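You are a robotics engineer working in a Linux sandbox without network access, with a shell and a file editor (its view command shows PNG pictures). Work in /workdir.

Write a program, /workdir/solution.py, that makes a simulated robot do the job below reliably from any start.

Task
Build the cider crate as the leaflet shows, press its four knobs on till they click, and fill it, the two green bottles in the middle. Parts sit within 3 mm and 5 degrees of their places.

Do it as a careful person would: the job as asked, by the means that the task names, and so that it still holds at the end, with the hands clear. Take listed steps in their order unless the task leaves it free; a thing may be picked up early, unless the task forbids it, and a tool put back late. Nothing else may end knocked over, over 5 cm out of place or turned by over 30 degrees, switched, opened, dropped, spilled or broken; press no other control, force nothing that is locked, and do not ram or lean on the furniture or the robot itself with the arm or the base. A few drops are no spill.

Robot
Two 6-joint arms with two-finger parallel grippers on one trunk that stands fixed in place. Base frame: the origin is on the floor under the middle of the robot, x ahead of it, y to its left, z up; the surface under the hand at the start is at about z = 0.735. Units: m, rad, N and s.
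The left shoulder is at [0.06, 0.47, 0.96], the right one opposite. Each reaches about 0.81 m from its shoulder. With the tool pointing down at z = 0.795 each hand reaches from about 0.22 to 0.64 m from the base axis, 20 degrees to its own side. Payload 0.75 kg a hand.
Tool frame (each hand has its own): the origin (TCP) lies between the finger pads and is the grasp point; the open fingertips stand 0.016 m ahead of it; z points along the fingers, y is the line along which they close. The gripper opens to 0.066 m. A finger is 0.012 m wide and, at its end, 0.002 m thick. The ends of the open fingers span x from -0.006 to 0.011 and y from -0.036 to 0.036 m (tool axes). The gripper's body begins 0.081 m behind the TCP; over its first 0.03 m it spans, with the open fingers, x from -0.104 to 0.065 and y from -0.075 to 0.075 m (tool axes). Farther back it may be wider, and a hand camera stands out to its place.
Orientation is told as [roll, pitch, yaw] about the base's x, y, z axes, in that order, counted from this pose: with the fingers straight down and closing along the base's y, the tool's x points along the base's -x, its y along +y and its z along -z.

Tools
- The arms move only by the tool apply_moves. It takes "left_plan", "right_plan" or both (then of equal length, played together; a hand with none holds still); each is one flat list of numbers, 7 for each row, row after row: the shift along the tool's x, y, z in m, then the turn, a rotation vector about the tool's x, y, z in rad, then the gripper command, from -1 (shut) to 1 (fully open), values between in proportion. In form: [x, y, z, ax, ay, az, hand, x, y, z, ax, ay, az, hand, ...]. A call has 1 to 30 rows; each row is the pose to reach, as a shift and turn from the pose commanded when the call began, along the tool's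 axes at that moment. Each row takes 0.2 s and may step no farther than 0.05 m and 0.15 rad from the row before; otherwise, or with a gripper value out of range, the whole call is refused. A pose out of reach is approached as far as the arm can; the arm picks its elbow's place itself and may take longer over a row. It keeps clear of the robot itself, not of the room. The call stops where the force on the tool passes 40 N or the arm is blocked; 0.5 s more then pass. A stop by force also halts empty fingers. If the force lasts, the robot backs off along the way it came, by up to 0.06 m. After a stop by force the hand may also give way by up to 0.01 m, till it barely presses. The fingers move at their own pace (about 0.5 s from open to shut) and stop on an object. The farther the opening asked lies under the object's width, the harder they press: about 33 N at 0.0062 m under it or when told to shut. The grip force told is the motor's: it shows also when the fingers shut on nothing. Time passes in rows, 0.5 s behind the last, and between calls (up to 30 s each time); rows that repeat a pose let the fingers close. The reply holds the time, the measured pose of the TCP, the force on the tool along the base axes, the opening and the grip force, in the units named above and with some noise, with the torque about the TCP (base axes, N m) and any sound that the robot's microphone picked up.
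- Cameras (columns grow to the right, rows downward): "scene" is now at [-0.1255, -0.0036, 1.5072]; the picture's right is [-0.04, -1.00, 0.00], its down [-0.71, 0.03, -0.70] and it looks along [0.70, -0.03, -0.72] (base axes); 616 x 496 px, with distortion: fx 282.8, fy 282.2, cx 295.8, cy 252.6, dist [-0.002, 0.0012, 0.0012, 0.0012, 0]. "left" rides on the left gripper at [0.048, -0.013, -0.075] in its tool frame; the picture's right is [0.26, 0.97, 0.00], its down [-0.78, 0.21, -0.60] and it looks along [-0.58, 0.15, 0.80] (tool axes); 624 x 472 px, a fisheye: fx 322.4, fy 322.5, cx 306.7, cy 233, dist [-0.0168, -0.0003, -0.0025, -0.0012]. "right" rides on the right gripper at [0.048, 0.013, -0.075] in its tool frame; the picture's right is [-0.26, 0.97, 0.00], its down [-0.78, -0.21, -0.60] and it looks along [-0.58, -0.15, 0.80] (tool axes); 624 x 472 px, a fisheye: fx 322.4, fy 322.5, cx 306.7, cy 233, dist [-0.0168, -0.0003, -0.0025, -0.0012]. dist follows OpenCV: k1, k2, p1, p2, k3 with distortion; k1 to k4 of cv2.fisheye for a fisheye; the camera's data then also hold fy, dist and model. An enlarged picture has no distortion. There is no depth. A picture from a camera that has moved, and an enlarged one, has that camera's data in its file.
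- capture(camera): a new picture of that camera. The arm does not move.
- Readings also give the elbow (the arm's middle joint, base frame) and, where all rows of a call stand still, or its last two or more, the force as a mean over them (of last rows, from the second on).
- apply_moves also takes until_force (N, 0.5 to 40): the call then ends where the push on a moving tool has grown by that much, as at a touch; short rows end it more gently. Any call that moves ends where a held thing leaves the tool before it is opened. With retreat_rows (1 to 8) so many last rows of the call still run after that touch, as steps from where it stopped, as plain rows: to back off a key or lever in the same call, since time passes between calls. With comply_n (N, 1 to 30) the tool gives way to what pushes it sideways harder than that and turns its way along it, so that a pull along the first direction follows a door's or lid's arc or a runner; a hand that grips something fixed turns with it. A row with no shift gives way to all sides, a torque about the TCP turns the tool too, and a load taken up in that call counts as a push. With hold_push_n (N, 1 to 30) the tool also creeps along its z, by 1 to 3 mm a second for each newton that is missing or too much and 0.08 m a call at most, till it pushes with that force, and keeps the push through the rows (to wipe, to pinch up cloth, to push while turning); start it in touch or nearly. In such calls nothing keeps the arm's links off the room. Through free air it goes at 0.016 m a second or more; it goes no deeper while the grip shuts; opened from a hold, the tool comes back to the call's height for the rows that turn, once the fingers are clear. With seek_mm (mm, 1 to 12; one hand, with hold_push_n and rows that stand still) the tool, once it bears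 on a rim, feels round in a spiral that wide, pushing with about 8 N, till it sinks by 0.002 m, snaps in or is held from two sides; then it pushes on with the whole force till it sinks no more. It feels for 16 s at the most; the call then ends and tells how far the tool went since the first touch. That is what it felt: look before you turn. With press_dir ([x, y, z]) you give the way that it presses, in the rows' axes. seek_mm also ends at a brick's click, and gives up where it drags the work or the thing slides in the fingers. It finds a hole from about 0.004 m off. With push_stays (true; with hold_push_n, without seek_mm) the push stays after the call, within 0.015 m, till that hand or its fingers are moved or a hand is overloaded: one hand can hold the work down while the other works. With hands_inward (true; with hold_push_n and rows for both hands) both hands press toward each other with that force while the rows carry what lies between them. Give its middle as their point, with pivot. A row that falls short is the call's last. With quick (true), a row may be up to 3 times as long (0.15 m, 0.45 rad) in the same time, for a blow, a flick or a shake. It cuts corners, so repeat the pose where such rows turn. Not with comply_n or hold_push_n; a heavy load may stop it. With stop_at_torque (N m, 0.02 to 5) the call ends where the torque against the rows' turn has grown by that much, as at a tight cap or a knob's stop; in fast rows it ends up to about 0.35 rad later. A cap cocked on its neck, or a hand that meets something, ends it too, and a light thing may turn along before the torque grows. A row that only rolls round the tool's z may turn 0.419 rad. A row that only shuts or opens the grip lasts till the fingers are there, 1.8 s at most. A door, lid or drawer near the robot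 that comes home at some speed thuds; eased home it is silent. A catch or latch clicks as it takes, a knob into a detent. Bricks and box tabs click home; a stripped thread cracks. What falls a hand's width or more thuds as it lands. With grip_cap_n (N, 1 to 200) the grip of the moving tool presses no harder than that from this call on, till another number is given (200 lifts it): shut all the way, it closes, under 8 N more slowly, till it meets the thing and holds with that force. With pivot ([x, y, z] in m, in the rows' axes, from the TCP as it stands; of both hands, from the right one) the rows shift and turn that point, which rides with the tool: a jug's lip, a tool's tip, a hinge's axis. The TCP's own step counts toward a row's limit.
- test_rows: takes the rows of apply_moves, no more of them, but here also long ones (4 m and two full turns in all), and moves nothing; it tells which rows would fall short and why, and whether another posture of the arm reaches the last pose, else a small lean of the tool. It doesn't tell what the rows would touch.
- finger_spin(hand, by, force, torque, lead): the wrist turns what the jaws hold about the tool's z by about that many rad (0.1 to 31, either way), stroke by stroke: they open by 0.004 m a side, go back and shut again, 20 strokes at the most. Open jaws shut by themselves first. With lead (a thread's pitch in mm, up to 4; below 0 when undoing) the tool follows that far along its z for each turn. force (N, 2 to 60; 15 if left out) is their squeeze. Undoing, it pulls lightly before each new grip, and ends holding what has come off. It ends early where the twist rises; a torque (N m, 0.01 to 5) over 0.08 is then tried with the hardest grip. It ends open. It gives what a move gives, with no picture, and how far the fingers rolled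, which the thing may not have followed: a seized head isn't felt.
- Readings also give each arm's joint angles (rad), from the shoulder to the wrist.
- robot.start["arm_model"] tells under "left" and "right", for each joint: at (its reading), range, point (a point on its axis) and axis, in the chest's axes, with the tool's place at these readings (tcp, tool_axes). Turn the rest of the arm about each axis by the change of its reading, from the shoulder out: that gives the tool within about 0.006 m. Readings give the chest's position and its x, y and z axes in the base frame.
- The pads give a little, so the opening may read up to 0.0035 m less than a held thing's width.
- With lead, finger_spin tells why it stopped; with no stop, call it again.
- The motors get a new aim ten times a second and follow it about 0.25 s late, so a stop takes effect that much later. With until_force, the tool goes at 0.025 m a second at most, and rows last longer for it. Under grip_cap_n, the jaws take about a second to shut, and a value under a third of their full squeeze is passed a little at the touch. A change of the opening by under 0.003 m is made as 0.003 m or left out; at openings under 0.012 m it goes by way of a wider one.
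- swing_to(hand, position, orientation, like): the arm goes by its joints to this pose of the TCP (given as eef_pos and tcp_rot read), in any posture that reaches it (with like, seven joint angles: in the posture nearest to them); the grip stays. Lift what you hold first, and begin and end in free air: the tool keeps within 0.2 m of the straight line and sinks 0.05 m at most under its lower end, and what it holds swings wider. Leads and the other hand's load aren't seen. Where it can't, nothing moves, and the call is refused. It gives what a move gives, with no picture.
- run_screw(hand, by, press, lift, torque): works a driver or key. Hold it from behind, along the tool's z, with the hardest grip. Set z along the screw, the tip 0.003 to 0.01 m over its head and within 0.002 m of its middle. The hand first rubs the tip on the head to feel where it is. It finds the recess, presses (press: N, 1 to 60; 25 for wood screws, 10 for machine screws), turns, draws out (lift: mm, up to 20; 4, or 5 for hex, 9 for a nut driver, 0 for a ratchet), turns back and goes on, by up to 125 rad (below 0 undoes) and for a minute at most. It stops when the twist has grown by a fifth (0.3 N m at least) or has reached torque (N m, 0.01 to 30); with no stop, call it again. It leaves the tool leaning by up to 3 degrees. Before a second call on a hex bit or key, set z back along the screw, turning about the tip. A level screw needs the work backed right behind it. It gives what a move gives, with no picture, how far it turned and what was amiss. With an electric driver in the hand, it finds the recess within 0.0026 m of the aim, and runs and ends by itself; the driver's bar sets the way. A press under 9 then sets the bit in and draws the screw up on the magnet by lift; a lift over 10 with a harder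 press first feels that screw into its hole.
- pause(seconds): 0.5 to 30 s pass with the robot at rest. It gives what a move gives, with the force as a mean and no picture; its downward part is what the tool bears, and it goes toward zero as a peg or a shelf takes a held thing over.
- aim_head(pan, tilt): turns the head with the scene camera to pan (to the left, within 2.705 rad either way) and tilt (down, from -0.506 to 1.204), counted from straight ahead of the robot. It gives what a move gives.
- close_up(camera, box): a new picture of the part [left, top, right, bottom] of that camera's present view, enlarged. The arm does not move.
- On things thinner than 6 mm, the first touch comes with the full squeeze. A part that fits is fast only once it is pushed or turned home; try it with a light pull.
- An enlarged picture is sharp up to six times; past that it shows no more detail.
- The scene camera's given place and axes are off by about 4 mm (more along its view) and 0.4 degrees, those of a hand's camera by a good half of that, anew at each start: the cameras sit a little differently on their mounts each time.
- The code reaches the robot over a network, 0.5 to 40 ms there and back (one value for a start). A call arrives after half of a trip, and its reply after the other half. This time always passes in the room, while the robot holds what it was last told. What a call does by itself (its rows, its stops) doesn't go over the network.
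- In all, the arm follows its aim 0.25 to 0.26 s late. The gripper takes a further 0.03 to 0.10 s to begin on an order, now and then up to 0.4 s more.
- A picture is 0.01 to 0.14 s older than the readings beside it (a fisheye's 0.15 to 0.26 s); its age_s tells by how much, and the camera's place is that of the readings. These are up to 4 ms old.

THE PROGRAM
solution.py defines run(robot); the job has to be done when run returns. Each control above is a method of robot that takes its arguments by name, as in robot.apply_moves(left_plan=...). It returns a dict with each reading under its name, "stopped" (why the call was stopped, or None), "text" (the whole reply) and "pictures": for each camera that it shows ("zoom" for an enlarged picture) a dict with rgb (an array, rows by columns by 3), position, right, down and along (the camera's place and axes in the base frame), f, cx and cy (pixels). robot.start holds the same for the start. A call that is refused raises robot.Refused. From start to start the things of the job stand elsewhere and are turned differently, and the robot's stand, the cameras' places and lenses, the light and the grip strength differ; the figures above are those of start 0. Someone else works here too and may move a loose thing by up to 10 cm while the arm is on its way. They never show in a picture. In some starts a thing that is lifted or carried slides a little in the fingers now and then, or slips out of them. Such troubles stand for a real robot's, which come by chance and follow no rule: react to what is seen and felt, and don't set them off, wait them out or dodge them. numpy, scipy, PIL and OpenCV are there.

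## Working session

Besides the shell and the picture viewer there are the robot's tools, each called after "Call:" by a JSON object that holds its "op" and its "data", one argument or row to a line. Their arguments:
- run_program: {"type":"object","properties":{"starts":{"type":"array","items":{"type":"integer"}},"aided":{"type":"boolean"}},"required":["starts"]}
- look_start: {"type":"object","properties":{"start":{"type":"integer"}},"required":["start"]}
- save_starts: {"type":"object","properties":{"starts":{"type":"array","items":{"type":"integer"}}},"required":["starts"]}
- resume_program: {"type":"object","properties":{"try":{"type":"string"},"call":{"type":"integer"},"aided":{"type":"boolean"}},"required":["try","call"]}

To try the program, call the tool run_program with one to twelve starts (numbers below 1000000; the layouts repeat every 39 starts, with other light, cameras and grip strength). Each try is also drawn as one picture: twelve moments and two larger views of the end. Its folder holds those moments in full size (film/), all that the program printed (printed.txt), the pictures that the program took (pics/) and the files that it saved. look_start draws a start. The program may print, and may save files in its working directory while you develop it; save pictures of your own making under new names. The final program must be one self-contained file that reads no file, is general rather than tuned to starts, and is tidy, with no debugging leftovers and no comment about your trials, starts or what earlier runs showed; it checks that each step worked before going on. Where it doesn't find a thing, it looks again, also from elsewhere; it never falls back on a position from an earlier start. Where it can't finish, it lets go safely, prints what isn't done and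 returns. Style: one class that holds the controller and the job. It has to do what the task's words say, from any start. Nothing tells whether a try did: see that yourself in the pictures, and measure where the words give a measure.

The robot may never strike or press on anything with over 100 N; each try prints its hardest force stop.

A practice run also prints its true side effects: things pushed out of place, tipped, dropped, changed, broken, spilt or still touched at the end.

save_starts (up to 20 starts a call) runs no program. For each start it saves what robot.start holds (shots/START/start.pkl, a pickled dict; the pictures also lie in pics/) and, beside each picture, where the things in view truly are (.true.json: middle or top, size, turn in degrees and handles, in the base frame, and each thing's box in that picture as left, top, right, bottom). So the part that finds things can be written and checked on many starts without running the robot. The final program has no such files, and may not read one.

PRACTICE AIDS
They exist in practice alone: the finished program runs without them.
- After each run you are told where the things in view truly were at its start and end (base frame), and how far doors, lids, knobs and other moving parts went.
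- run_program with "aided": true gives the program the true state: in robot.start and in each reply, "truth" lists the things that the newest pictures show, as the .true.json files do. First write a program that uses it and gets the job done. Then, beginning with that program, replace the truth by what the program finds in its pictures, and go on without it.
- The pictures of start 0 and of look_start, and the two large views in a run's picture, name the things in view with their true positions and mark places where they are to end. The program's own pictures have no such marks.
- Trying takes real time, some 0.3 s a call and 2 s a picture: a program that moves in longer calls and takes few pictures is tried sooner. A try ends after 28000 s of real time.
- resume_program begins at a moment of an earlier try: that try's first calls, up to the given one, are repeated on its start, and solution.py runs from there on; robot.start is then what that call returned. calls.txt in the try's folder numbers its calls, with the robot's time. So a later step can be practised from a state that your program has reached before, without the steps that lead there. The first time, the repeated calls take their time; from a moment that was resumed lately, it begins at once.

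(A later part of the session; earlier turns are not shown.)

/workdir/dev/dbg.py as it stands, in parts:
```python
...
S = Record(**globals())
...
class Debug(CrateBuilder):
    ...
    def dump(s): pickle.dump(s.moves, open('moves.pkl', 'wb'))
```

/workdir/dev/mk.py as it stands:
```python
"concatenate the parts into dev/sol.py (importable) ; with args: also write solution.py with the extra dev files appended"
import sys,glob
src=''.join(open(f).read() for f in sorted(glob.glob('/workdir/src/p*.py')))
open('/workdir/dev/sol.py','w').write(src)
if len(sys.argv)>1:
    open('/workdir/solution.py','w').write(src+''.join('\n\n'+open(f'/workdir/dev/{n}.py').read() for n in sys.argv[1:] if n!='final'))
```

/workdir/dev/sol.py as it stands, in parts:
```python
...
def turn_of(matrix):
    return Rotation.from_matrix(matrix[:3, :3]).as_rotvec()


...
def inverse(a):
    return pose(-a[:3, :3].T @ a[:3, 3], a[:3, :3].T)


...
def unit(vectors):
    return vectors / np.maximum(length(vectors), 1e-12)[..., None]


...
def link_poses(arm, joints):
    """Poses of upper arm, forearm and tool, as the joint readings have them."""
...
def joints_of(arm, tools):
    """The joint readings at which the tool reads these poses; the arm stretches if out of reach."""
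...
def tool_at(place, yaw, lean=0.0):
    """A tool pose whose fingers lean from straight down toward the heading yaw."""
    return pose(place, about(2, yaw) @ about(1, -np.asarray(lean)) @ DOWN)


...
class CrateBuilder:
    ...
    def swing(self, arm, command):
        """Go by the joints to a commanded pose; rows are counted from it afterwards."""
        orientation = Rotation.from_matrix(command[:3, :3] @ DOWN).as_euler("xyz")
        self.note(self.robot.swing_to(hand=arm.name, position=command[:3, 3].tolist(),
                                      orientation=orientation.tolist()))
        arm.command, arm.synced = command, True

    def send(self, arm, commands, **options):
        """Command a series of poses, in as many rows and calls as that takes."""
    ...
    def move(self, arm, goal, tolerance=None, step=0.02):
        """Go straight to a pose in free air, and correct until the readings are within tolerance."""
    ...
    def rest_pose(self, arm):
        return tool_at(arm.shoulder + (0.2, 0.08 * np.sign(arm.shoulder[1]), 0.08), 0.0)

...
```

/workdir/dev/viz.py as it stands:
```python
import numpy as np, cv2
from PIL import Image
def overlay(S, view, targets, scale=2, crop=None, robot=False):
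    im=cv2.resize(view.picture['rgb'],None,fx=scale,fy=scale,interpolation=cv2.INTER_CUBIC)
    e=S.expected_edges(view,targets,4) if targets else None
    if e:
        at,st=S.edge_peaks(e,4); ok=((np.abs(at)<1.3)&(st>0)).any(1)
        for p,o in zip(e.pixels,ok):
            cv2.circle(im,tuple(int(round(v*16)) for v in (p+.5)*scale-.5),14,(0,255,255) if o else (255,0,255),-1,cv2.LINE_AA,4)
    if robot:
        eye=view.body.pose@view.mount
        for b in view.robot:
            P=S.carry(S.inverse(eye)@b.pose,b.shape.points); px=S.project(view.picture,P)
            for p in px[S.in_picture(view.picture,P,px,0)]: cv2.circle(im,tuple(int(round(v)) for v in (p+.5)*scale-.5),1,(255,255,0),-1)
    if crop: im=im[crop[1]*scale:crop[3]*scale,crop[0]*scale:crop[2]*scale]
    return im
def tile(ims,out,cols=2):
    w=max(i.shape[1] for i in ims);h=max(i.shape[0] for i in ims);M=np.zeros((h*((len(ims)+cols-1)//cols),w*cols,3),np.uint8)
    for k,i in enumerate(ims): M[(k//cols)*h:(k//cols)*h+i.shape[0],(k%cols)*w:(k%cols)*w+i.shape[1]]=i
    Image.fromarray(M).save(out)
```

```bash
cd /workdir; cat > dev/m1.py <<'E'
import sys,pickle,numpy as np
sys.path.insert(0,'/workdir/dev'); import sol as S
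np.set_printoptions(precision=1,suppress=True,linewidth=220,formatter={'float':lambda v:'%6.1f'%v})
M=pickle.load(open(sys.argv[1],'rb'))
for i,(n,q0,goal,q,cmd,h,load,free,push,rows) in enumerate(M):
    if i<int(sys.argv[2]) or i>int(sys.argv[3]): continue
    print(i,n[0],'%2d'%rows,'want',1e3*(goal-q0)[:3].clip(-.0999,.0999),'miss',1e3*(q-goal)[:3],'lag',1e3*(cmd-q)[:3],''.join('+' if v>0 else '-' for v in h),'| want',1e3*(goal-q0)[3:].clip(-.0999,.0999),'miss',1e3*(q-goal)[3:],'lag',1e3*(cmd-q)[3:])
E
python dev/m1.py runs/009_start0/moves.pkl 4 60
```

```text
4 l 35 want [ -99.9   99.9  -99.9] miss [   1.1    5.0    3.0] lag [   5.9   -8.3  -15.1] ++-++- | want [  -0.3  -99.9   39.1] miss [   0.8   -0.6  -10.9] lag [   0.0    3.6    3.7]
5 l  2 want [   8.2   60.4  -12.3] miss [   4.5    2.1   -3.3] lag [   1.6   -9.6  -10.4] ++---+ | want [  -3.8  -46.1   21.3] miss [  -0.5   -2.8    9.5] lag [  -2.0    1.6   -0.0]
6 l  1 want [  -4.2   10.3    7.5] miss [  -3.5   -6.1    4.8] lag [  -1.4   -3.1   -7.0] -+++-- | want [   1.4  -15.3   -8.0] miss [  -0.4   -1.4   -0.7] lag [   0.6    2.5    2.3]
7 l  1 want [   3.5    6.1   -4.8] miss [  -2.2   -1.2    4.4] lag [   4.7   -3.1  -15.3] ++-++- | want [   0.4    1.4    0.7] miss [   0.9   -1.0   -2.0] lag [  -0.4    4.5    4.1]
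8 l  2 want [   2.2   27.0   -3.3] miss [   2.9    4.0    1.1] lag [   1.4   -7.4  -15.1] ++-+-+ | want [  -0.7  -26.0    1.6] miss [  -1.2    1.4    3.3] lag [   1.0    0.8   -1.4]
9 l  1 want [  -2.9    5.6   -1.3] miss [   2.3   -1.6   -0.8] lag [  -4.4   -5.1  -14.0] -+-+-- | want [   1.3  -10.7   -3.4] miss [  -0.4    5.2    6.4] lag [   1.1   -4.1   -2.7]
10 l  1 want [  -2.3    1.6    0.8] miss [   1.6    0.8   -1.8] lag [  -5.5   -6.2  -12.4] -+-+-- | want [   0.4   -5.2   -6.4] miss [  -1.2    2.0    7.9] lag [   2.3   -5.0   -9.3]
11 l  4 want [   0.0  -54.7   -3.6] miss [  -1.3    4.6   -5.6] lag [  -3.9  -40.7   -8.5] ---++- | want [  -0.3   58.3    0.6] miss [   0.0   -1.5   -5.9] lag [   2.2    5.8   -1.9]
12 l 28 want [  99.9  -99.9   99.9] miss [   4.2    5.2    5.0] lag [  -2.2   -8.7   -3.5] ++++-- | want [   3.0  -99.9  -99.9] miss [   0.9   -3.9    2.2] lag [   1.1   -0.7   -5.2]
13 l  2 want [ -11.4   57.0   -2.9] miss [   0.7   -1.8    2.5] lag [  -4.9   -6.0   -2.1] -+---- | want [  -2.2  -58.2    1.1] miss [   1.2   -5.2   -5.6] lag [  -3.3    3.7    0.8]
14 l  1 want [  -0.7   21.1   -2.5] miss [  -0.0   -1.2    3.3] lag [  -4.7   -5.3   -4.4] -+---+ | want [  -0.9  -14.1    5.3] miss [  -0.8    3.1   -4.0] lag [  -2.2   -0.4    3.3]
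15 l  1 want [  -0.0    0.0    0.0] miss [  -4.9   -0.2    0.4] lag [   0.1   -5.7   -1.2] -+---+ | want [  -0.0   -0.0   -0.0] miss [   1.4   -0.4   -4.0] lag [  -4.5    3.1    3.2]
16 l  3 want [  -0.0  -99.9  -11.8] miss [  -2.6   -7.6   10.9] lag [  -2.1  -22.6  -15.1] ----++ | want [  -1.2   99.9    1.6] miss [   0.7    4.1   -3.2] lag [  -3.8    1.5    2.5]
17 l 26 want [ -99.9   99.9  -99.9] miss [  -0.6   -7.2    2.4] lag [  -2.0   -1.6  -23.5] -+-+++ | want [   4.4   99.9   99.9] miss [  -1.0   -3.9   -3.0] lag [   2.2    6.1    4.9]
18 l  2 want [   4.2   65.4   12.0] miss [  -5.2   -4.2    0.6] lag [   3.8    1.1  -11.3] +++--+ | want [  -4.3  -65.7   10.4] miss [   0.2    5.7   -1.4] lag [  -3.8   -3.1    5.7]
19 l  1 want [   5.9   16.4    1.1] miss [   0.7    0.6    1.3] lag [   2.1   -0.3  -12.3] +++--+ | want [  -0.5  -17.1    2.9] miss [  -0.1   -4.1    3.3] lag [  -3.6    2.2    2.1]
20 l  2 want [  -0.7   24.4    0.5] miss [   0.6   -0.0    0.4] lag [   1.7   -0.2  -12.1] +++--- | want [   0.2  -22.7   -3.4] miss [  -3.0    7.8    0.8] lag [  -0.6   -6.4   -1.1]
21 l  1 want [  -0.6    9.3   -0.4] miss [   0.5    6.4   -2.7] lag [   1.2   -6.6   -9.2] ++++-- | want [   3.0  -17.0   -0.8] miss [  -0.3    4.2    0.2] lag [   2.3   -9.1   -1.2]
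22 l  1 want [  -0.5   -6.4    2.7] miss [   0.4    5.9   -3.3] lag [   0.9  -39.4   -6.4] +-++-- | want [   0.3   -4.2   -0.2] miss [   0.9    3.3   -0.4] lag [   1.4  -11.6   -0.7]
23 l  1 want [  -0.4   -5.9    3.3] miss [   0.7   -1.4   -1.7] lag [   0.3  -36.8   -5.4] +-++-- | want [  -0.9   -3.3    0.4] miss [  -0.3   -7.1    0.5] lag [   1.9   -3.8   -1.3]
24 l  1 want [  -0.7    1.4    1.7] miss [   0.9    0.4   -4.7] lag [  -0.5   -5.7   -1.0] +++++- | want [   0.3    7.1   -0.5] miss [   0.5    4.4    0.5] lag [   1.3    0.9   -1.7]
25 l  4 want [   0.0  -52.6   -5.5] miss [  -0.0    4.5  -14.0] lag [  -0.3  -42.3   -8.7] +--++- | want [  -0.2   58.1    0.4] miss [   0.2    0.4   -1.2] lag [   1.5    1.6   -0.4]
26 l 36 want [  99.9  -99.9   99.9] miss [  -0.2    5.9   11.4] lag [  -0.1   -9.2   -6.9] +++--- | want [  -3.1  -99.9  -99.9] miss [   3.3  -13.3   -3.4] lag [  -4.4    8.1    2.7]
27 l  1 want [  -0.9   55.5  -13.6] miss [   4.8   -2.5   11.9] lag [  -4.9   -5.7  -14.1] ++-+-+ | want [   2.6  -43.0    2.5] miss [  -3.7    0.2   11.0] lag [   4.9    5.3   -8.3]
28 l  1 want [  -4.8    2.5  -11.9] miss [   5.3    0.7    4.8] lag [  -7.5   -6.9  -16.5] -+-+-- | want [   3.7   -0.2  -11.0] miss [  -2.8    0.6   11.0] lag [   7.0    4.7   -9.0]
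29 l  1 want [  -5.3   -0.7   -4.8] miss [  -2.3    1.5    1.5] lag [  -4.1   -8.3  -17.1] -+-+-- | want [   2.8   -0.6  -11.0] miss [  10.2    1.6   -8.4] lag [  -3.7    3.3    1.7]
30 l  1 want [   2.3   -1.5   -1.5] miss [  -0.7   -6.1   -1.8] lag [  -3.3  -27.4  -15.0] +----+ | want [ -10.2   -1.6    8.4] miss [  -2.9    4.1   -4.6] lag [  -0.9   -0.5   -1.4]
31 l  1 want [   0.7    6.1    1.8] miss [  -1.2   -5.8    4.0] lag [  -2.3   -2.1   -7.2] ++++-+ | want [   2.9   -4.1    4.6] miss [  -4.9   -1.4    6.2] lag [   3.2    1.8   -8.6]
32 l  1 want [   1.2    5.8   -4.0] miss [  -1.6   -5.1    6.0] lag [  -0.9    1.8  -21.3] ++-++- | want [   4.9    1.4   -6.2] miss [   2.2   -3.8    2.3] lag [  -0.0    5.5   -2.3]
33 l  1 want [   1.6   23.5   -6.0] miss [   0.6   -1.5   -0.0] lag [  -1.8    2.2  -19.6] ++---- | want [  -2.0  -14.5   -2.5] miss [  -5.6    4.1    4.3] lag [   4.1   -2.6   -6.2]
34 l  1 want [  -0.0   -0.0    0.0] miss [  -0.7    1.3   -2.7] lag [  -0.5    0.0  -16.7] ++---- | want [   0.0    0.0   -0.0] miss [   3.3    1.5   -4.2] lag [  -4.9   -0.1    2.3]
35 l  3 want [   0.0  -99.9  -12.0] miss [  -3.7    2.9  -12.5] lag [   2.5  -30.3  -10.1] +---+- | want [   0.2   99.9   -0.3] miss [  -1.4    3.1   -6.6] lag [  -0.2    1.5    4.8]
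36 l 19 want [ -43.0  -99.9   99.9] miss [   4.4   -2.7  -14.9] lag [  -8.9  -14.9   -3.2] --+++- | want [   9.8   99.9  -42.7] miss [  -2.1   -7.3   14.3] lag [   2.5    9.4  -10.9]
37 r 20 want [  99.9   99.9  -99.9] miss [   3.8    3.1   -6.0] lag [  -2.2  -13.5    5.2] ++--+- | want [  -1.7   36.7  -99.9] miss [   1.2    2.7   -5.7] lag [  -1.4   -9.8    0.5]
38 r  2 want [   1.2   48.0   31.8] miss [  -0.9    0.5  -21.7] lag [  -0.5  -13.6   14.4] ++++-+ | want [   7.9  -57.7   12.1] miss [  -2.7    9.5   -0.6] lag [   5.3  -11.9    2.3]
39 r  1 want [   1.6    2.8   40.4] miss [  -0.7   -0.8   -0.2] lag [   0.0  -12.7   10.3] ++++-+ | want [   1.1  -29.9    1.6] miss [   5.7    1.5    2.3] lag [  -1.0  -11.5   -0.1]
40 r  3 want [   0.7   13.4   54.7] miss [  -0.5   -3.4    8.0] lag [   0.4   -9.4    2.5] +++--- | want [  -5.7  -68.6   -2.5] miss [   3.9   -4.3    1.0] lag [  -5.1   -6.9   -1.6]
41 r  1 want [   0.5    7.0    2.4] miss [  -0.7   -6.6   15.9] lag [   1.0   -3.6  -11.7] +++--- | want [  -3.9   -9.7   -1.1] miss [  -5.3  -12.5   -1.2] lag [   1.0    4.7   -0.3]
42 r  1 want [   0.7    6.6  -15.9] miss [  -1.0   -0.1   17.0] lag [   1.8   -4.7  -12.4] ++-++- | want [   5.3   12.5    1.2] miss [  -0.6  -17.3   -0.9] lag [   0.8    8.2    0.4]
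43 r  1 want [   1.0    0.1  -17.0] miss [  -0.1    3.0   13.4] lag [   1.8   -7.8  -22.3] ++-++- | want [   0.6   17.3    0.9] miss [  -2.9   -5.0   -0.6] lag [   3.6    9.7    0.9]
44 r  1 want [   0.1   -3.0  -13.4] miss [   0.4    3.9   -8.5] lag [   1.3  -38.9  -11.2] +--++- | want [   2.9    5.0    0.6] miss [  -2.2    6.9    1.0] lag [   5.2    1.8   -0.2]
45 r  4 want [   0.0  -16.1  -71.6] miss [   0.3   13.0   -6.7] lag [   1.2  -57.1  -10.4] +--++- | want [  -0.0   87.7    0.2] miss [   0.2    6.6    1.3] lag [   2.6   -2.8   -1.4]
46 r 12 want [ -99.9  -99.9   99.9] miss [  -5.8  -12.3    6.0] lag [  -0.7  -33.8  -16.5] --++-+ | want [   6.5  -99.9   99.9] miss [   0.1   -0.3   -3.1] lag [   3.2    3.1    3.5]
47 r  2 want [   8.8   76.0   -4.2] miss [   0.4   -2.0    3.2] lag [   0.8   -7.7  -11.7] ++-+-- | want [  -0.5  -53.5   -1.4] miss [   2.4    0.1    1.6] lag [   0.9    3.1   -2.7]
48 r  1 want [  -0.4   12.0    7.1] miss [   1.3   -8.2   -5.9] lag [  -0.4    0.1   -8.1] +++--- | want [  -2.3  -20.4   -1.8] miss [   1.4   10.9    1.2] lag [  -2.7   -7.8   -3.6]
49 r  1 want [   0.0   -0.0    0.0] miss [   1.0   -0.2   -0.0] lag [  -0.1   -3.1  -10.8] +++--- | want [   0.0   -0.0    0.0] miss [  -1.1   -0.1   -0.6] lag [   1.1    2.5   -1.8]
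50 r  3 want [  -0.0  -60.3  -87.5] miss [   1.5   -3.2    6.2] lag [  -0.6  -28.8  -15.4] +---++ | want [  -0.4   99.9    1.3] miss [  -0.5   -7.8    6.5] lag [   0.4    5.7   -3.7]
51 r 14 want [ -99.9  -99.9   99.9] miss [  -1.2   -5.6   -9.2] lag [  -0.6  -11.2   -4.7] --+-+- | want [  -6.5   99.9  -99.9] miss [   2.6    2.6   -1.4] lag [  -2.3    1.5   -1.0]
```

```bash
cd /workdir; cat > dev/x2.py <<'E'
def run(robot):
    b=Debug(robot); b.verbose=False
    log=[]
    for a in b.arms.values(): b.swing(a,b.rest_pose(a))
    arm=b.arms['left']
    b.move(arm, tool_at((.44,.15,.90),0.3))
    q=joints_of(arm,arm.command)
    def go(tag,qs):
        b.send(arm, link_poses(arm,np.array(qs))[2]); log.append((tag,np.array(qs[-1]),arm.joints.copy(),b.robot.last['left_joint angles']))
    for k in range(8): go('hold',[q])
    d=np.array([1.5,0,0,0,0,0])*1e-3
    for s in (1,-1,1):
        for k in range(14): q=q+s*d; go('q0',[q])
    d=np.array([1.5,4,3,1.5,2,1.5])*1e-3
    for s in (1,-1,1,-1):
        for k in range(14): q=q+s*d; go('all',[q])
        for k in range(3): go('hold',[q])
    for rows in (1,2,4,8):
        for s in (1,-1,1,-1):
            qs=[q+s*d*12*(k+1)/rows for k in range(rows)]; q=qs[-1]; go('big%d'%rows,qs); go('hold',[q])
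    pickle.dump(log,open('log.pkl','wb'))
E
python dev/mk.py dbg x2
```

```text
(no output)
```

Call:
{"op": "run_program", "data": {
  "starts": [0]
}}

```text
start 0: the program ran to its end; ended at 127 s after 154 calls; force stops 0; side effects: none; picture: runs/010_start0/film.png
truly, at the start (base frame, m): crate floor middle [0.517, 0.026, 0.785], turned -96.0 degrees; short slat middle [0.532, 0.208, 0.744], turned 0.0 degrees; long slat middle [0.273, 0.27, 0.744], turned -93.0 degrees; short slat middle [0.516, 0.261, 0.744], turned 1.0 degrees; long slat middle [0.351, 0.31, 0.744], turned 105.0 degrees; short slat middle [0.52, 0.312, 0.744], turned 0.0 degrees; long slat middle [0.277, -0.005, 0.744], turned -88.0 degrees; short slat middle [0.598, 0.43, 0.744], turned -78.0 degrees; long slat middle [0.374, 0.042, 0.744], turned -86.0 degrees; cross divider middle [0.34, -0.18, 0.773], turned 0.0 degrees; cross divider middle [0.34, -0.23, 0.773], turned 0.0 degrees; stubby cider bottle middle [0.464, -0.202, 0.82], turned -102.0 degrees; stubby apple juice bottle middle [0.511, -0.296, 0.82], turned -77.0 degrees; stubby cider bottle middle [0.471, -0.39, 0.82], turned 147.0 degrees; stubby cider bottle middle [0.58, -0.191, 0.82], turned -66.0 degrees; stubby apple juice bottle middle [0.608, -0.301, 0.82], turned 98.0 degrees
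truly, at the end (base frame, m): crate floor middle [0.517, 0.026, 0.785], turned -96.0 degrees; short slat middle [0.532, 0.208, 0.744], turned 0.0 degrees; long slat middle [0.273, 0.27, 0.744], turned -93.0 degrees; short slat middle [0.516, 0.261, 0.744], turned 1.0 degrees; long slat middle [0.351, 0.31, 0.744], turned 105.0 degrees; short slat middle [0.52, 0.312, 0.744], turned 0.0 degrees; long slat middle [0.277, -0.005, 0.744], turned -88.0 degrees; short slat middle [0.598, 0.43, 0.744], turned -78.0 degrees; long slat middle [0.374, 0.042, 0.744], turned -86.0 degrees; cross divider middle [0.34, -0.18, 0.773], turned 0.0 degrees; cross divider middle [0.34, -0.23, 0.773], turned 0.0 degrees; stubby cider bottle middle [0.464, -0.202, 0.82], turned -102.0 degrees; stubby apple juice bottle middle [0.511, -0.296, 0.82], turned -77.0 degrees; stubby cider bottle middle [0.471, -0.39, 0.82], turned 147.0 degrees; stubby cider bottle middle [0.58, -0.191, 0.82], turned -66.0 degrees; stubby apple juice bottle middle [0.608, -0.301, 0.82], turned 98.0 degrees
```

```bash
cd /workdir; cat > dev/m2.py <<'E'
import sys,pickle,numpy as np
import matplotlib; matplotlib.use('Agg'); import matplotlib.pyplot as P
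L=pickle.load(open(sys.argv[1],'rb'))
c=np.array([l[1] for l in L]); q=np.array([l[2] for l in L]); r=np.array([l[3] for l in L])[:,[0,1,3,4,5,6]]
f,ax=P.subplots(6,1,figsize=(14,12))
for j in range(6):
    ax[j].plot(1e3*(c[:,j]-c[0,j]),'k-'); ax[j].plot(1e3*(q[:,j]-c[0,j]),'r.-'); ax[j].plot(1e3*(r[:,j]-r[0,j]+q[0,j]-c[0,j]),'b.',ms=3); ax[j].grid()
P.tight_layout(); P.savefig('v/m2.png',dpi=90)
E
python dev/m2.py runs/010_start0/log.pkl 2>&1 | tail -3
```

```text
    import matplotlib; matplotlib.use('Agg'); import matplotlib.pyplot as P
    ^^^^^^^^^^^^^^^^^
ModuleNotFoundError: No module named 'matplotlib'
```

```bash
cd /workdir; cat > dev/plot.py <<'E'
import numpy as np, cv2
def plot(panels,out,W=1300,H=170):
    im=np.full((H*len(panels),W,3),255,np.uint8)
    for k,curves in enumerate(panels):
        lo=min(np.min(c) for c in curves); hi=max(np.max(c) for c in curves)+1e-9
        Y=lambda v:int(k*H+H-8-(v-lo)/(hi-lo)*(H-16))
        for g in np.arange(np.ceil(lo/10)*10,hi,10): cv2.line(im,(0,Y(g)),(W,Y(g)),(225,225,225)); cv2.putText(im,'%d'%g,(0,Y(g)),0,.35,(0,0,0))
        for c,col in zip(curves,[(0,0,0),(0,0,255),(255,0,0)]):
            p=np.array([(30+int(i*(W-40)/len(c)),Y(v)) for i,v in enumerate(c)]); cv2.polylines(im,[p],False,col,1,cv2.LINE_AA)
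            for x in p: cv2.circle(im,tuple(map(int,x)),2,col,-1)
    cv2.imwrite(out,im)
E
cat > dev/m2.py <<'E'
import sys,pickle,numpy as np
sys.path.insert(0,'/workdir/dev'); from plot import plot
L=pickle.load(open(sys.argv[1],'rb'))
c=np.array([l[1] for l in L]); q=np.array([l[2] for l in L]); r=np.array([l[3] for l in L])[:,[0,1,3,4,5,6]]
plot([[1e3*(c[:,j]-c[0,j]),1e3*(q[:,j]-c[0,j])] for j in range(6)],'v/m2.png')
E
python dev/m2.py runs/010_start0/log.pkl 2>&1 | tail -3
```

```text
(no output)
```

View /workdir/v/m2.png

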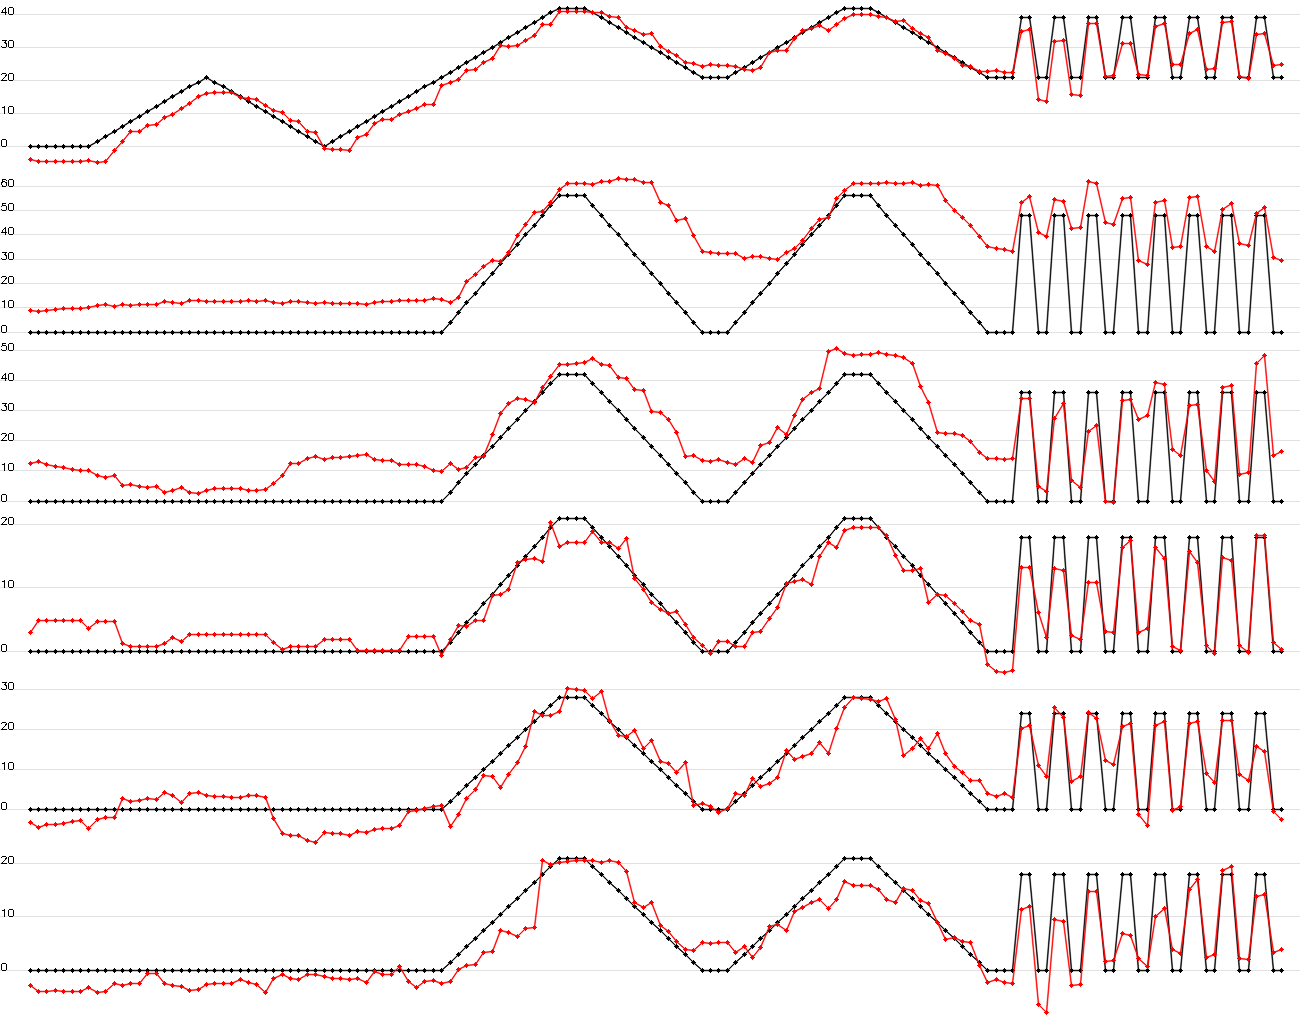

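```bash
cd /workdir; cat > dev/m3.py <<'E'
import sys,pickle,numpy as np
sys.path.insert(0,'/workdir/dev'); from plot import plot; import sol as S
L=pickle.load(open(sys.argv[1],'rb'))
arm=S.Record(shoulder=np.array([.06,.47,.96]))
c=S.link_poses(arm,np.array([l[1] for l in L]))[2]; q=S.link_poses(arm,np.array([l[2] for l in L]))[2]
d=1e3*(q[:,:3,3]-c[:,:3,3]); r=1e3*np.array([S.turn_of(a@S.inverse(b)) for a,b in zip(q,c)])
e=S.unit((c[0,:3,3]-arm.shoulder)*(1,1,0)); B=np.array([e,np.cross(S.UP,e),S.UP]); d=d@B.T; r=r@B.T
plot([[d[:,j]] for j in range(3)]+[[r[:,j]] for j in range(3)],'v/m2.png')
np.set_printoptions(precision=1,suppress=True,linewidth=200)
print(np.diff(d[:50],axis=0).T)
E
python dev/m3.py runs/010_start0/log.pkl
```

```text
[[ 0.1  0.1  0.1  0.1  0.1  0.1  0.4 -0.1  0.1 -0.1 -0.   0.1  0.1  0.  -0.1  0.2 -0.   0.1 -0.   0.  -0.2 -0.1 -0.  -0.   0.   0.1 -0.  -0.   0.5  0.  -1.1 -0.  -0.2 -0.1 -0.2 -0.1  0.  -0.1 -0.2
  -0.1  0.3  0.1  0.   0.1 -0.6 -0.   0.1  0.2  0.1]
 [-0.  -0.   0.1 -0.1  0.1 -0.1  0.  -0.8 -0.7  1.  -0.1  0.7 -0.8  0.2 -0.7  0.4 -0.1 -0.   0.2  0.3 -0.2  0.8  0.8  0.8  0.1  0.5  0.6 -0.  -0.4  0.3 -0.4  0.6 -0.7  0.7 -1.5 -1.  -0.8 -0.8  0.8
  -0.2  0.8 -0.  -0.8  0.   0.  -0.3 -0.2 -0.7  1.5]
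 [ 0.   0.1  0.   0.   0.1  0.  -0.1  0.   0.1  0.1  0.6  0.1  0.   0.1 -0.  -0.   0.  -0.2 -0.1  0.1 -0.1 -0.1  0.  -0.1  0.   0.1  0.  -0.2 -0.2 -0.5 -1.6  0.  -0.2 -0.1  0.1  0.   0.  -0.1  0.
   0.   0.  -0.   0.   0.2  0.   0.1  0.1  0.   0.3]]
```

View /workdir/v/m2.png

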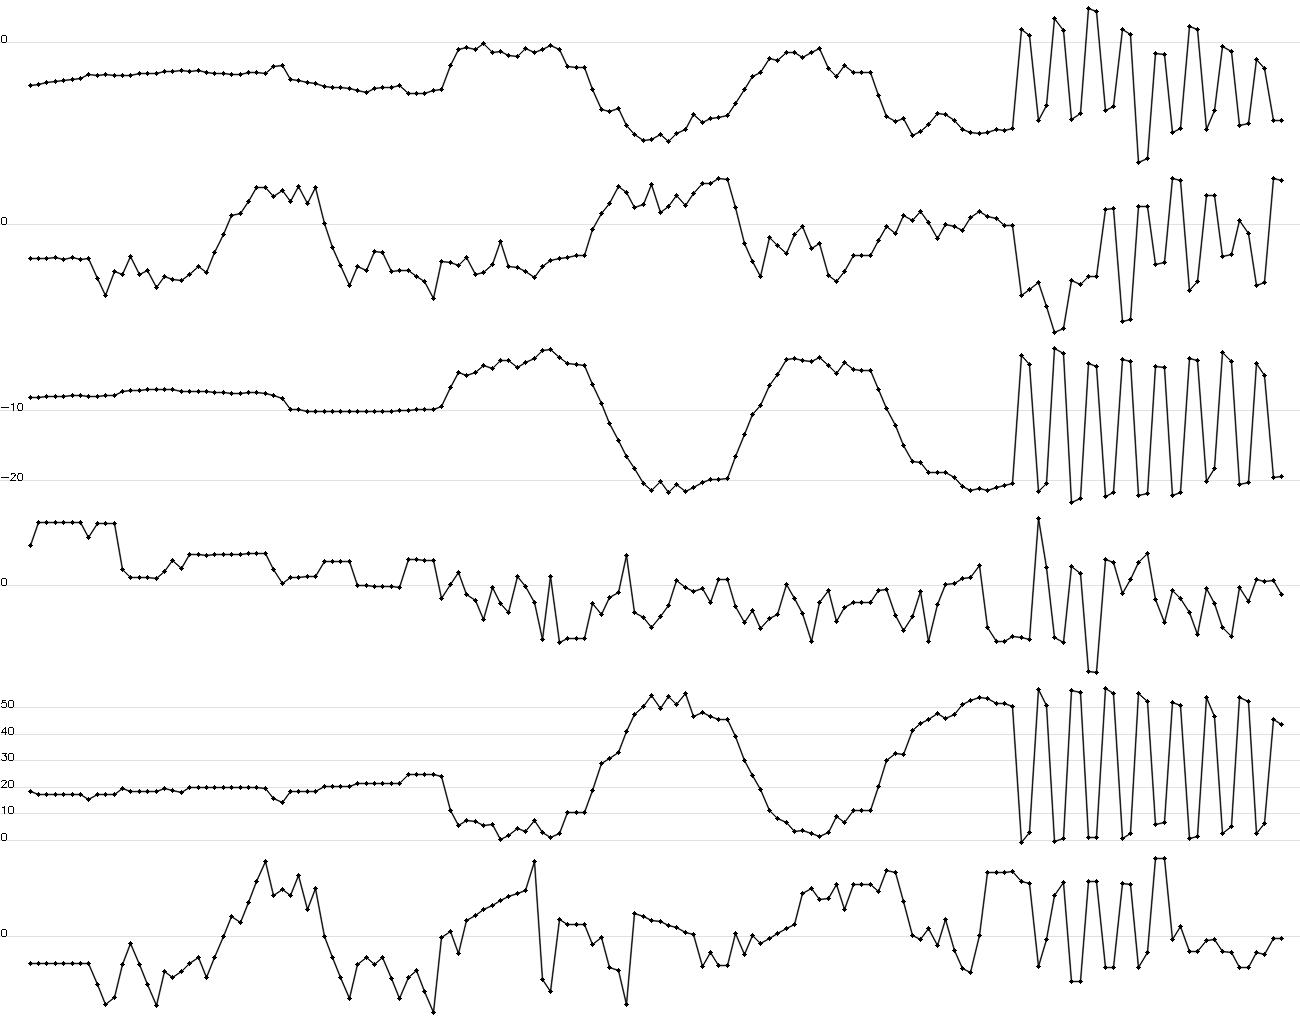

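```bash
cd /workdir
python - <<'E'
import json,glob,numpy as np
for s in (0,7,25,37):
    for f in sorted(glob.glob(f'/workdir/shots/{s}/pics/*.true.json')):
        d=json.load(open(f)); 
        L=d if isinstance(d,list) else d.get('things',d)
        print(s,f.split('/')[-1],len(L),sorted({t['name'] for t in L}))
print(L[:1])
E
cat dev/u3.py dev/lay.py; ls shots/0 shots/0/pics
```

```text
0 000_left.true.json 16 ['crate floor', 'cross divider', 'long slat', 'short slat', 'stubby apple juice bottle', 'stubby cider bottle']
0 000_right.true.json 16 ['crate floor', 'cross divider', 'long slat', 'short slat', 'stubby apple juice bottle', 'stubby cider bottle']
0 000_scene.true.json 16 ['crate floor', 'cross divider', 'long slat', 'short slat', 'stubby apple juice bottle', 'stubby cider bottle']
7 000_left.true.json 16 ['crate floor', 'cross divider', 'long slat', 'short slat', 'stubby apple juice bottle', 'stubby cider bottle']
7 000_right.true.json 16 ['crate floor', 'cross divider', 'long slat', 'short slat', 'stubby apple juice bottle', 'stubby cider bottle']
7 000_scene.true.json 16 ['crate floor', 'cross divider', 'long slat', 'short slat', 'stubby apple juice bottle', 'stubby cider bottle']
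25 000_left.true.json 16 ['crate floor', 'cross divider', 'long slat', 'short slat', 'stubby apple juice bottle', 'stubby cider bottle']
25 000_right.true.json 16 ['crate floor', 'cross divider', 'long slat', 'short slat', 'stubby apple juice bottle', 'stubby cider bottle']
25 000_scene.true.json 16 ['crate floor', 'cross divider', 'long slat', 'short slat', 'stubby apple juice bottle', 'stubby cider bottle']
37 000_left.true.json 16 ['crate floor', 'cross divider', 'long slat', 'short slat', 'stubby apple juice bottle', 'stubby cider bottle']
37 000_right.true.json 16 ['crate floor', 'cross divider', 'long slat', 'short slat', 'stubby apple juice bottle', 'stubby cider bottle']
37 000_scene.true.json 16 ['crate floor', 'cross divider', 'long slat', 'short slat', 'stubby apple juice bottle', 'stubby cider bottle']
[{'name': 'crate floor', 'centre': [0.596, -0.061, 0.785], 'size': [0.25, 0.18, 0.1], 'yaw': 86.0, 'tilt': 0, 'foot_top_z': [0.735, 0.835], 'box': [279, 258, 346, 309]}]
import sys,pickle,json,time; sys.path[:0]=['/workdir/dev']
import sol as S
from sol import *
from viz import *
np.set_printoptions(precision=3,suppress=True,linewidth=200)
def mk(p,body,things): return Record(picture=p,image=cv2.GaussianBlur(p['rgb'].astype(np.float32),(0,0),.7),body=body,mount=np.eye(4),things=things,robot=[])
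ims=[]
for s in map(int,sys.argv[1:]):
    d=pickle.load(open(f'sv/{s}.pkl','rb')); things=[]; head=body_of(None,camera_pose(d['scene'])); views=[mk(p,head,things) for p in d['zooms']]
    for kind,n in (('leaflet',1),('crate',1),('long',4),('short',4),('divider',2),('bottle',6),('knob',4)):
        t=time.time(); out=[]
        for P in sightings(views,kind,n+3):
            b=body_of(SHAPES.get(kind,SHAPES['brown']),raised(P,RACK_BED*(kind=='divider')),kind); things.append(b)
            if kind=='bottle': b.shape=SHAPES[glass_colour(views,b)]
            r=fit_poses(views,[b],[belief(b,[.008,.008,1e-4,1e-4,1e-4,.05 if kind not in ROUND else 1e-4])],(16,))
            f,e=r.found.sum(),r.expected.sum(); out.append('%d/%d=%.2f(%.0f)'%(f,e,f/max(e,1),1e3*length(b.pose[:2,3]-P[:2,3])))
            if f<.5*e or f<10: things.pop()
        print(s,kind,'%.1fs'%(time.time()-t),*out)
    ims+=[overlay(S,v,things,1) for v in views[1:]]; ims.append(cv2.resize(table_top(views)[::-1,::-1]*255,(616,324))[...,None].repeat(3,2))
tile(ims[:9],'v/a.png',3)
import json,numpy as np,cv2
from PIL import Image
def px(x,y): return (int(260-y*330),int(310-x*330))
ims=[]
for s in range(39):
    im=np.full((290,480,3),255,np.uint8)
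    T=json.load(open(f'/workdir/shots/{s}/pics/000_scene.true.json'))['things']
    for sy in(.47,-.47):
        cv2.circle(im,px(.06,sy),int(.59*330),(200,200,255),1); cv2.circle(im,px(.06,sy),int(.73*330),(255,200,200),1)
    for t in T:
        x,y,_=t['centre'];a=np.radians(t['yaw']);l,w,_=t['size']
        if 'bottle' in t['name']: cv2.circle(im,px(x,y),9,(0,120,0) if 'apple' in t['name'] else (120,50,0),-1);continue
        c=[(x+i*l/2*np.cos(a)-j*w/2*np.sin(a),y+i*l/2*np.sin(a)+j*w/2*np.cos(a)) for i,j in((1,1),(1,-1),(-1,-1),(-1,1))]
        cv2.fillPoly(im,[np.array([px(*p) for p in c])],{'c':(90,90,90),'s':(60,170,90),'l':(200,160,60)}[t['name'][0]])
        if 'divider' in t['name']: e=x-.14
    cv2.line(im,px(e,.8),px(e,-.8),(255,0,0),1)
    cv2.putText(im,str(s),(5,20),0,.6,(0,0,0),2); ims.append(im[10:260])
ims.append(ims[0]*0)
for k in range(2):
    Image.fromarray(np.vstack([np.hstack(ims[20*k+4*r:20*k+4*r+4]) for r in range(5)])).save(f'/workdir/v/lay{k}.png')
shots/0:
pics
start.pkl

shots/0/pics:
000_left.json
000_left.png
000_left.true.json
000_right.json
000_right.png
000_right.true.json
000_scene.json
000_scene.png
000_scene.true.json
```

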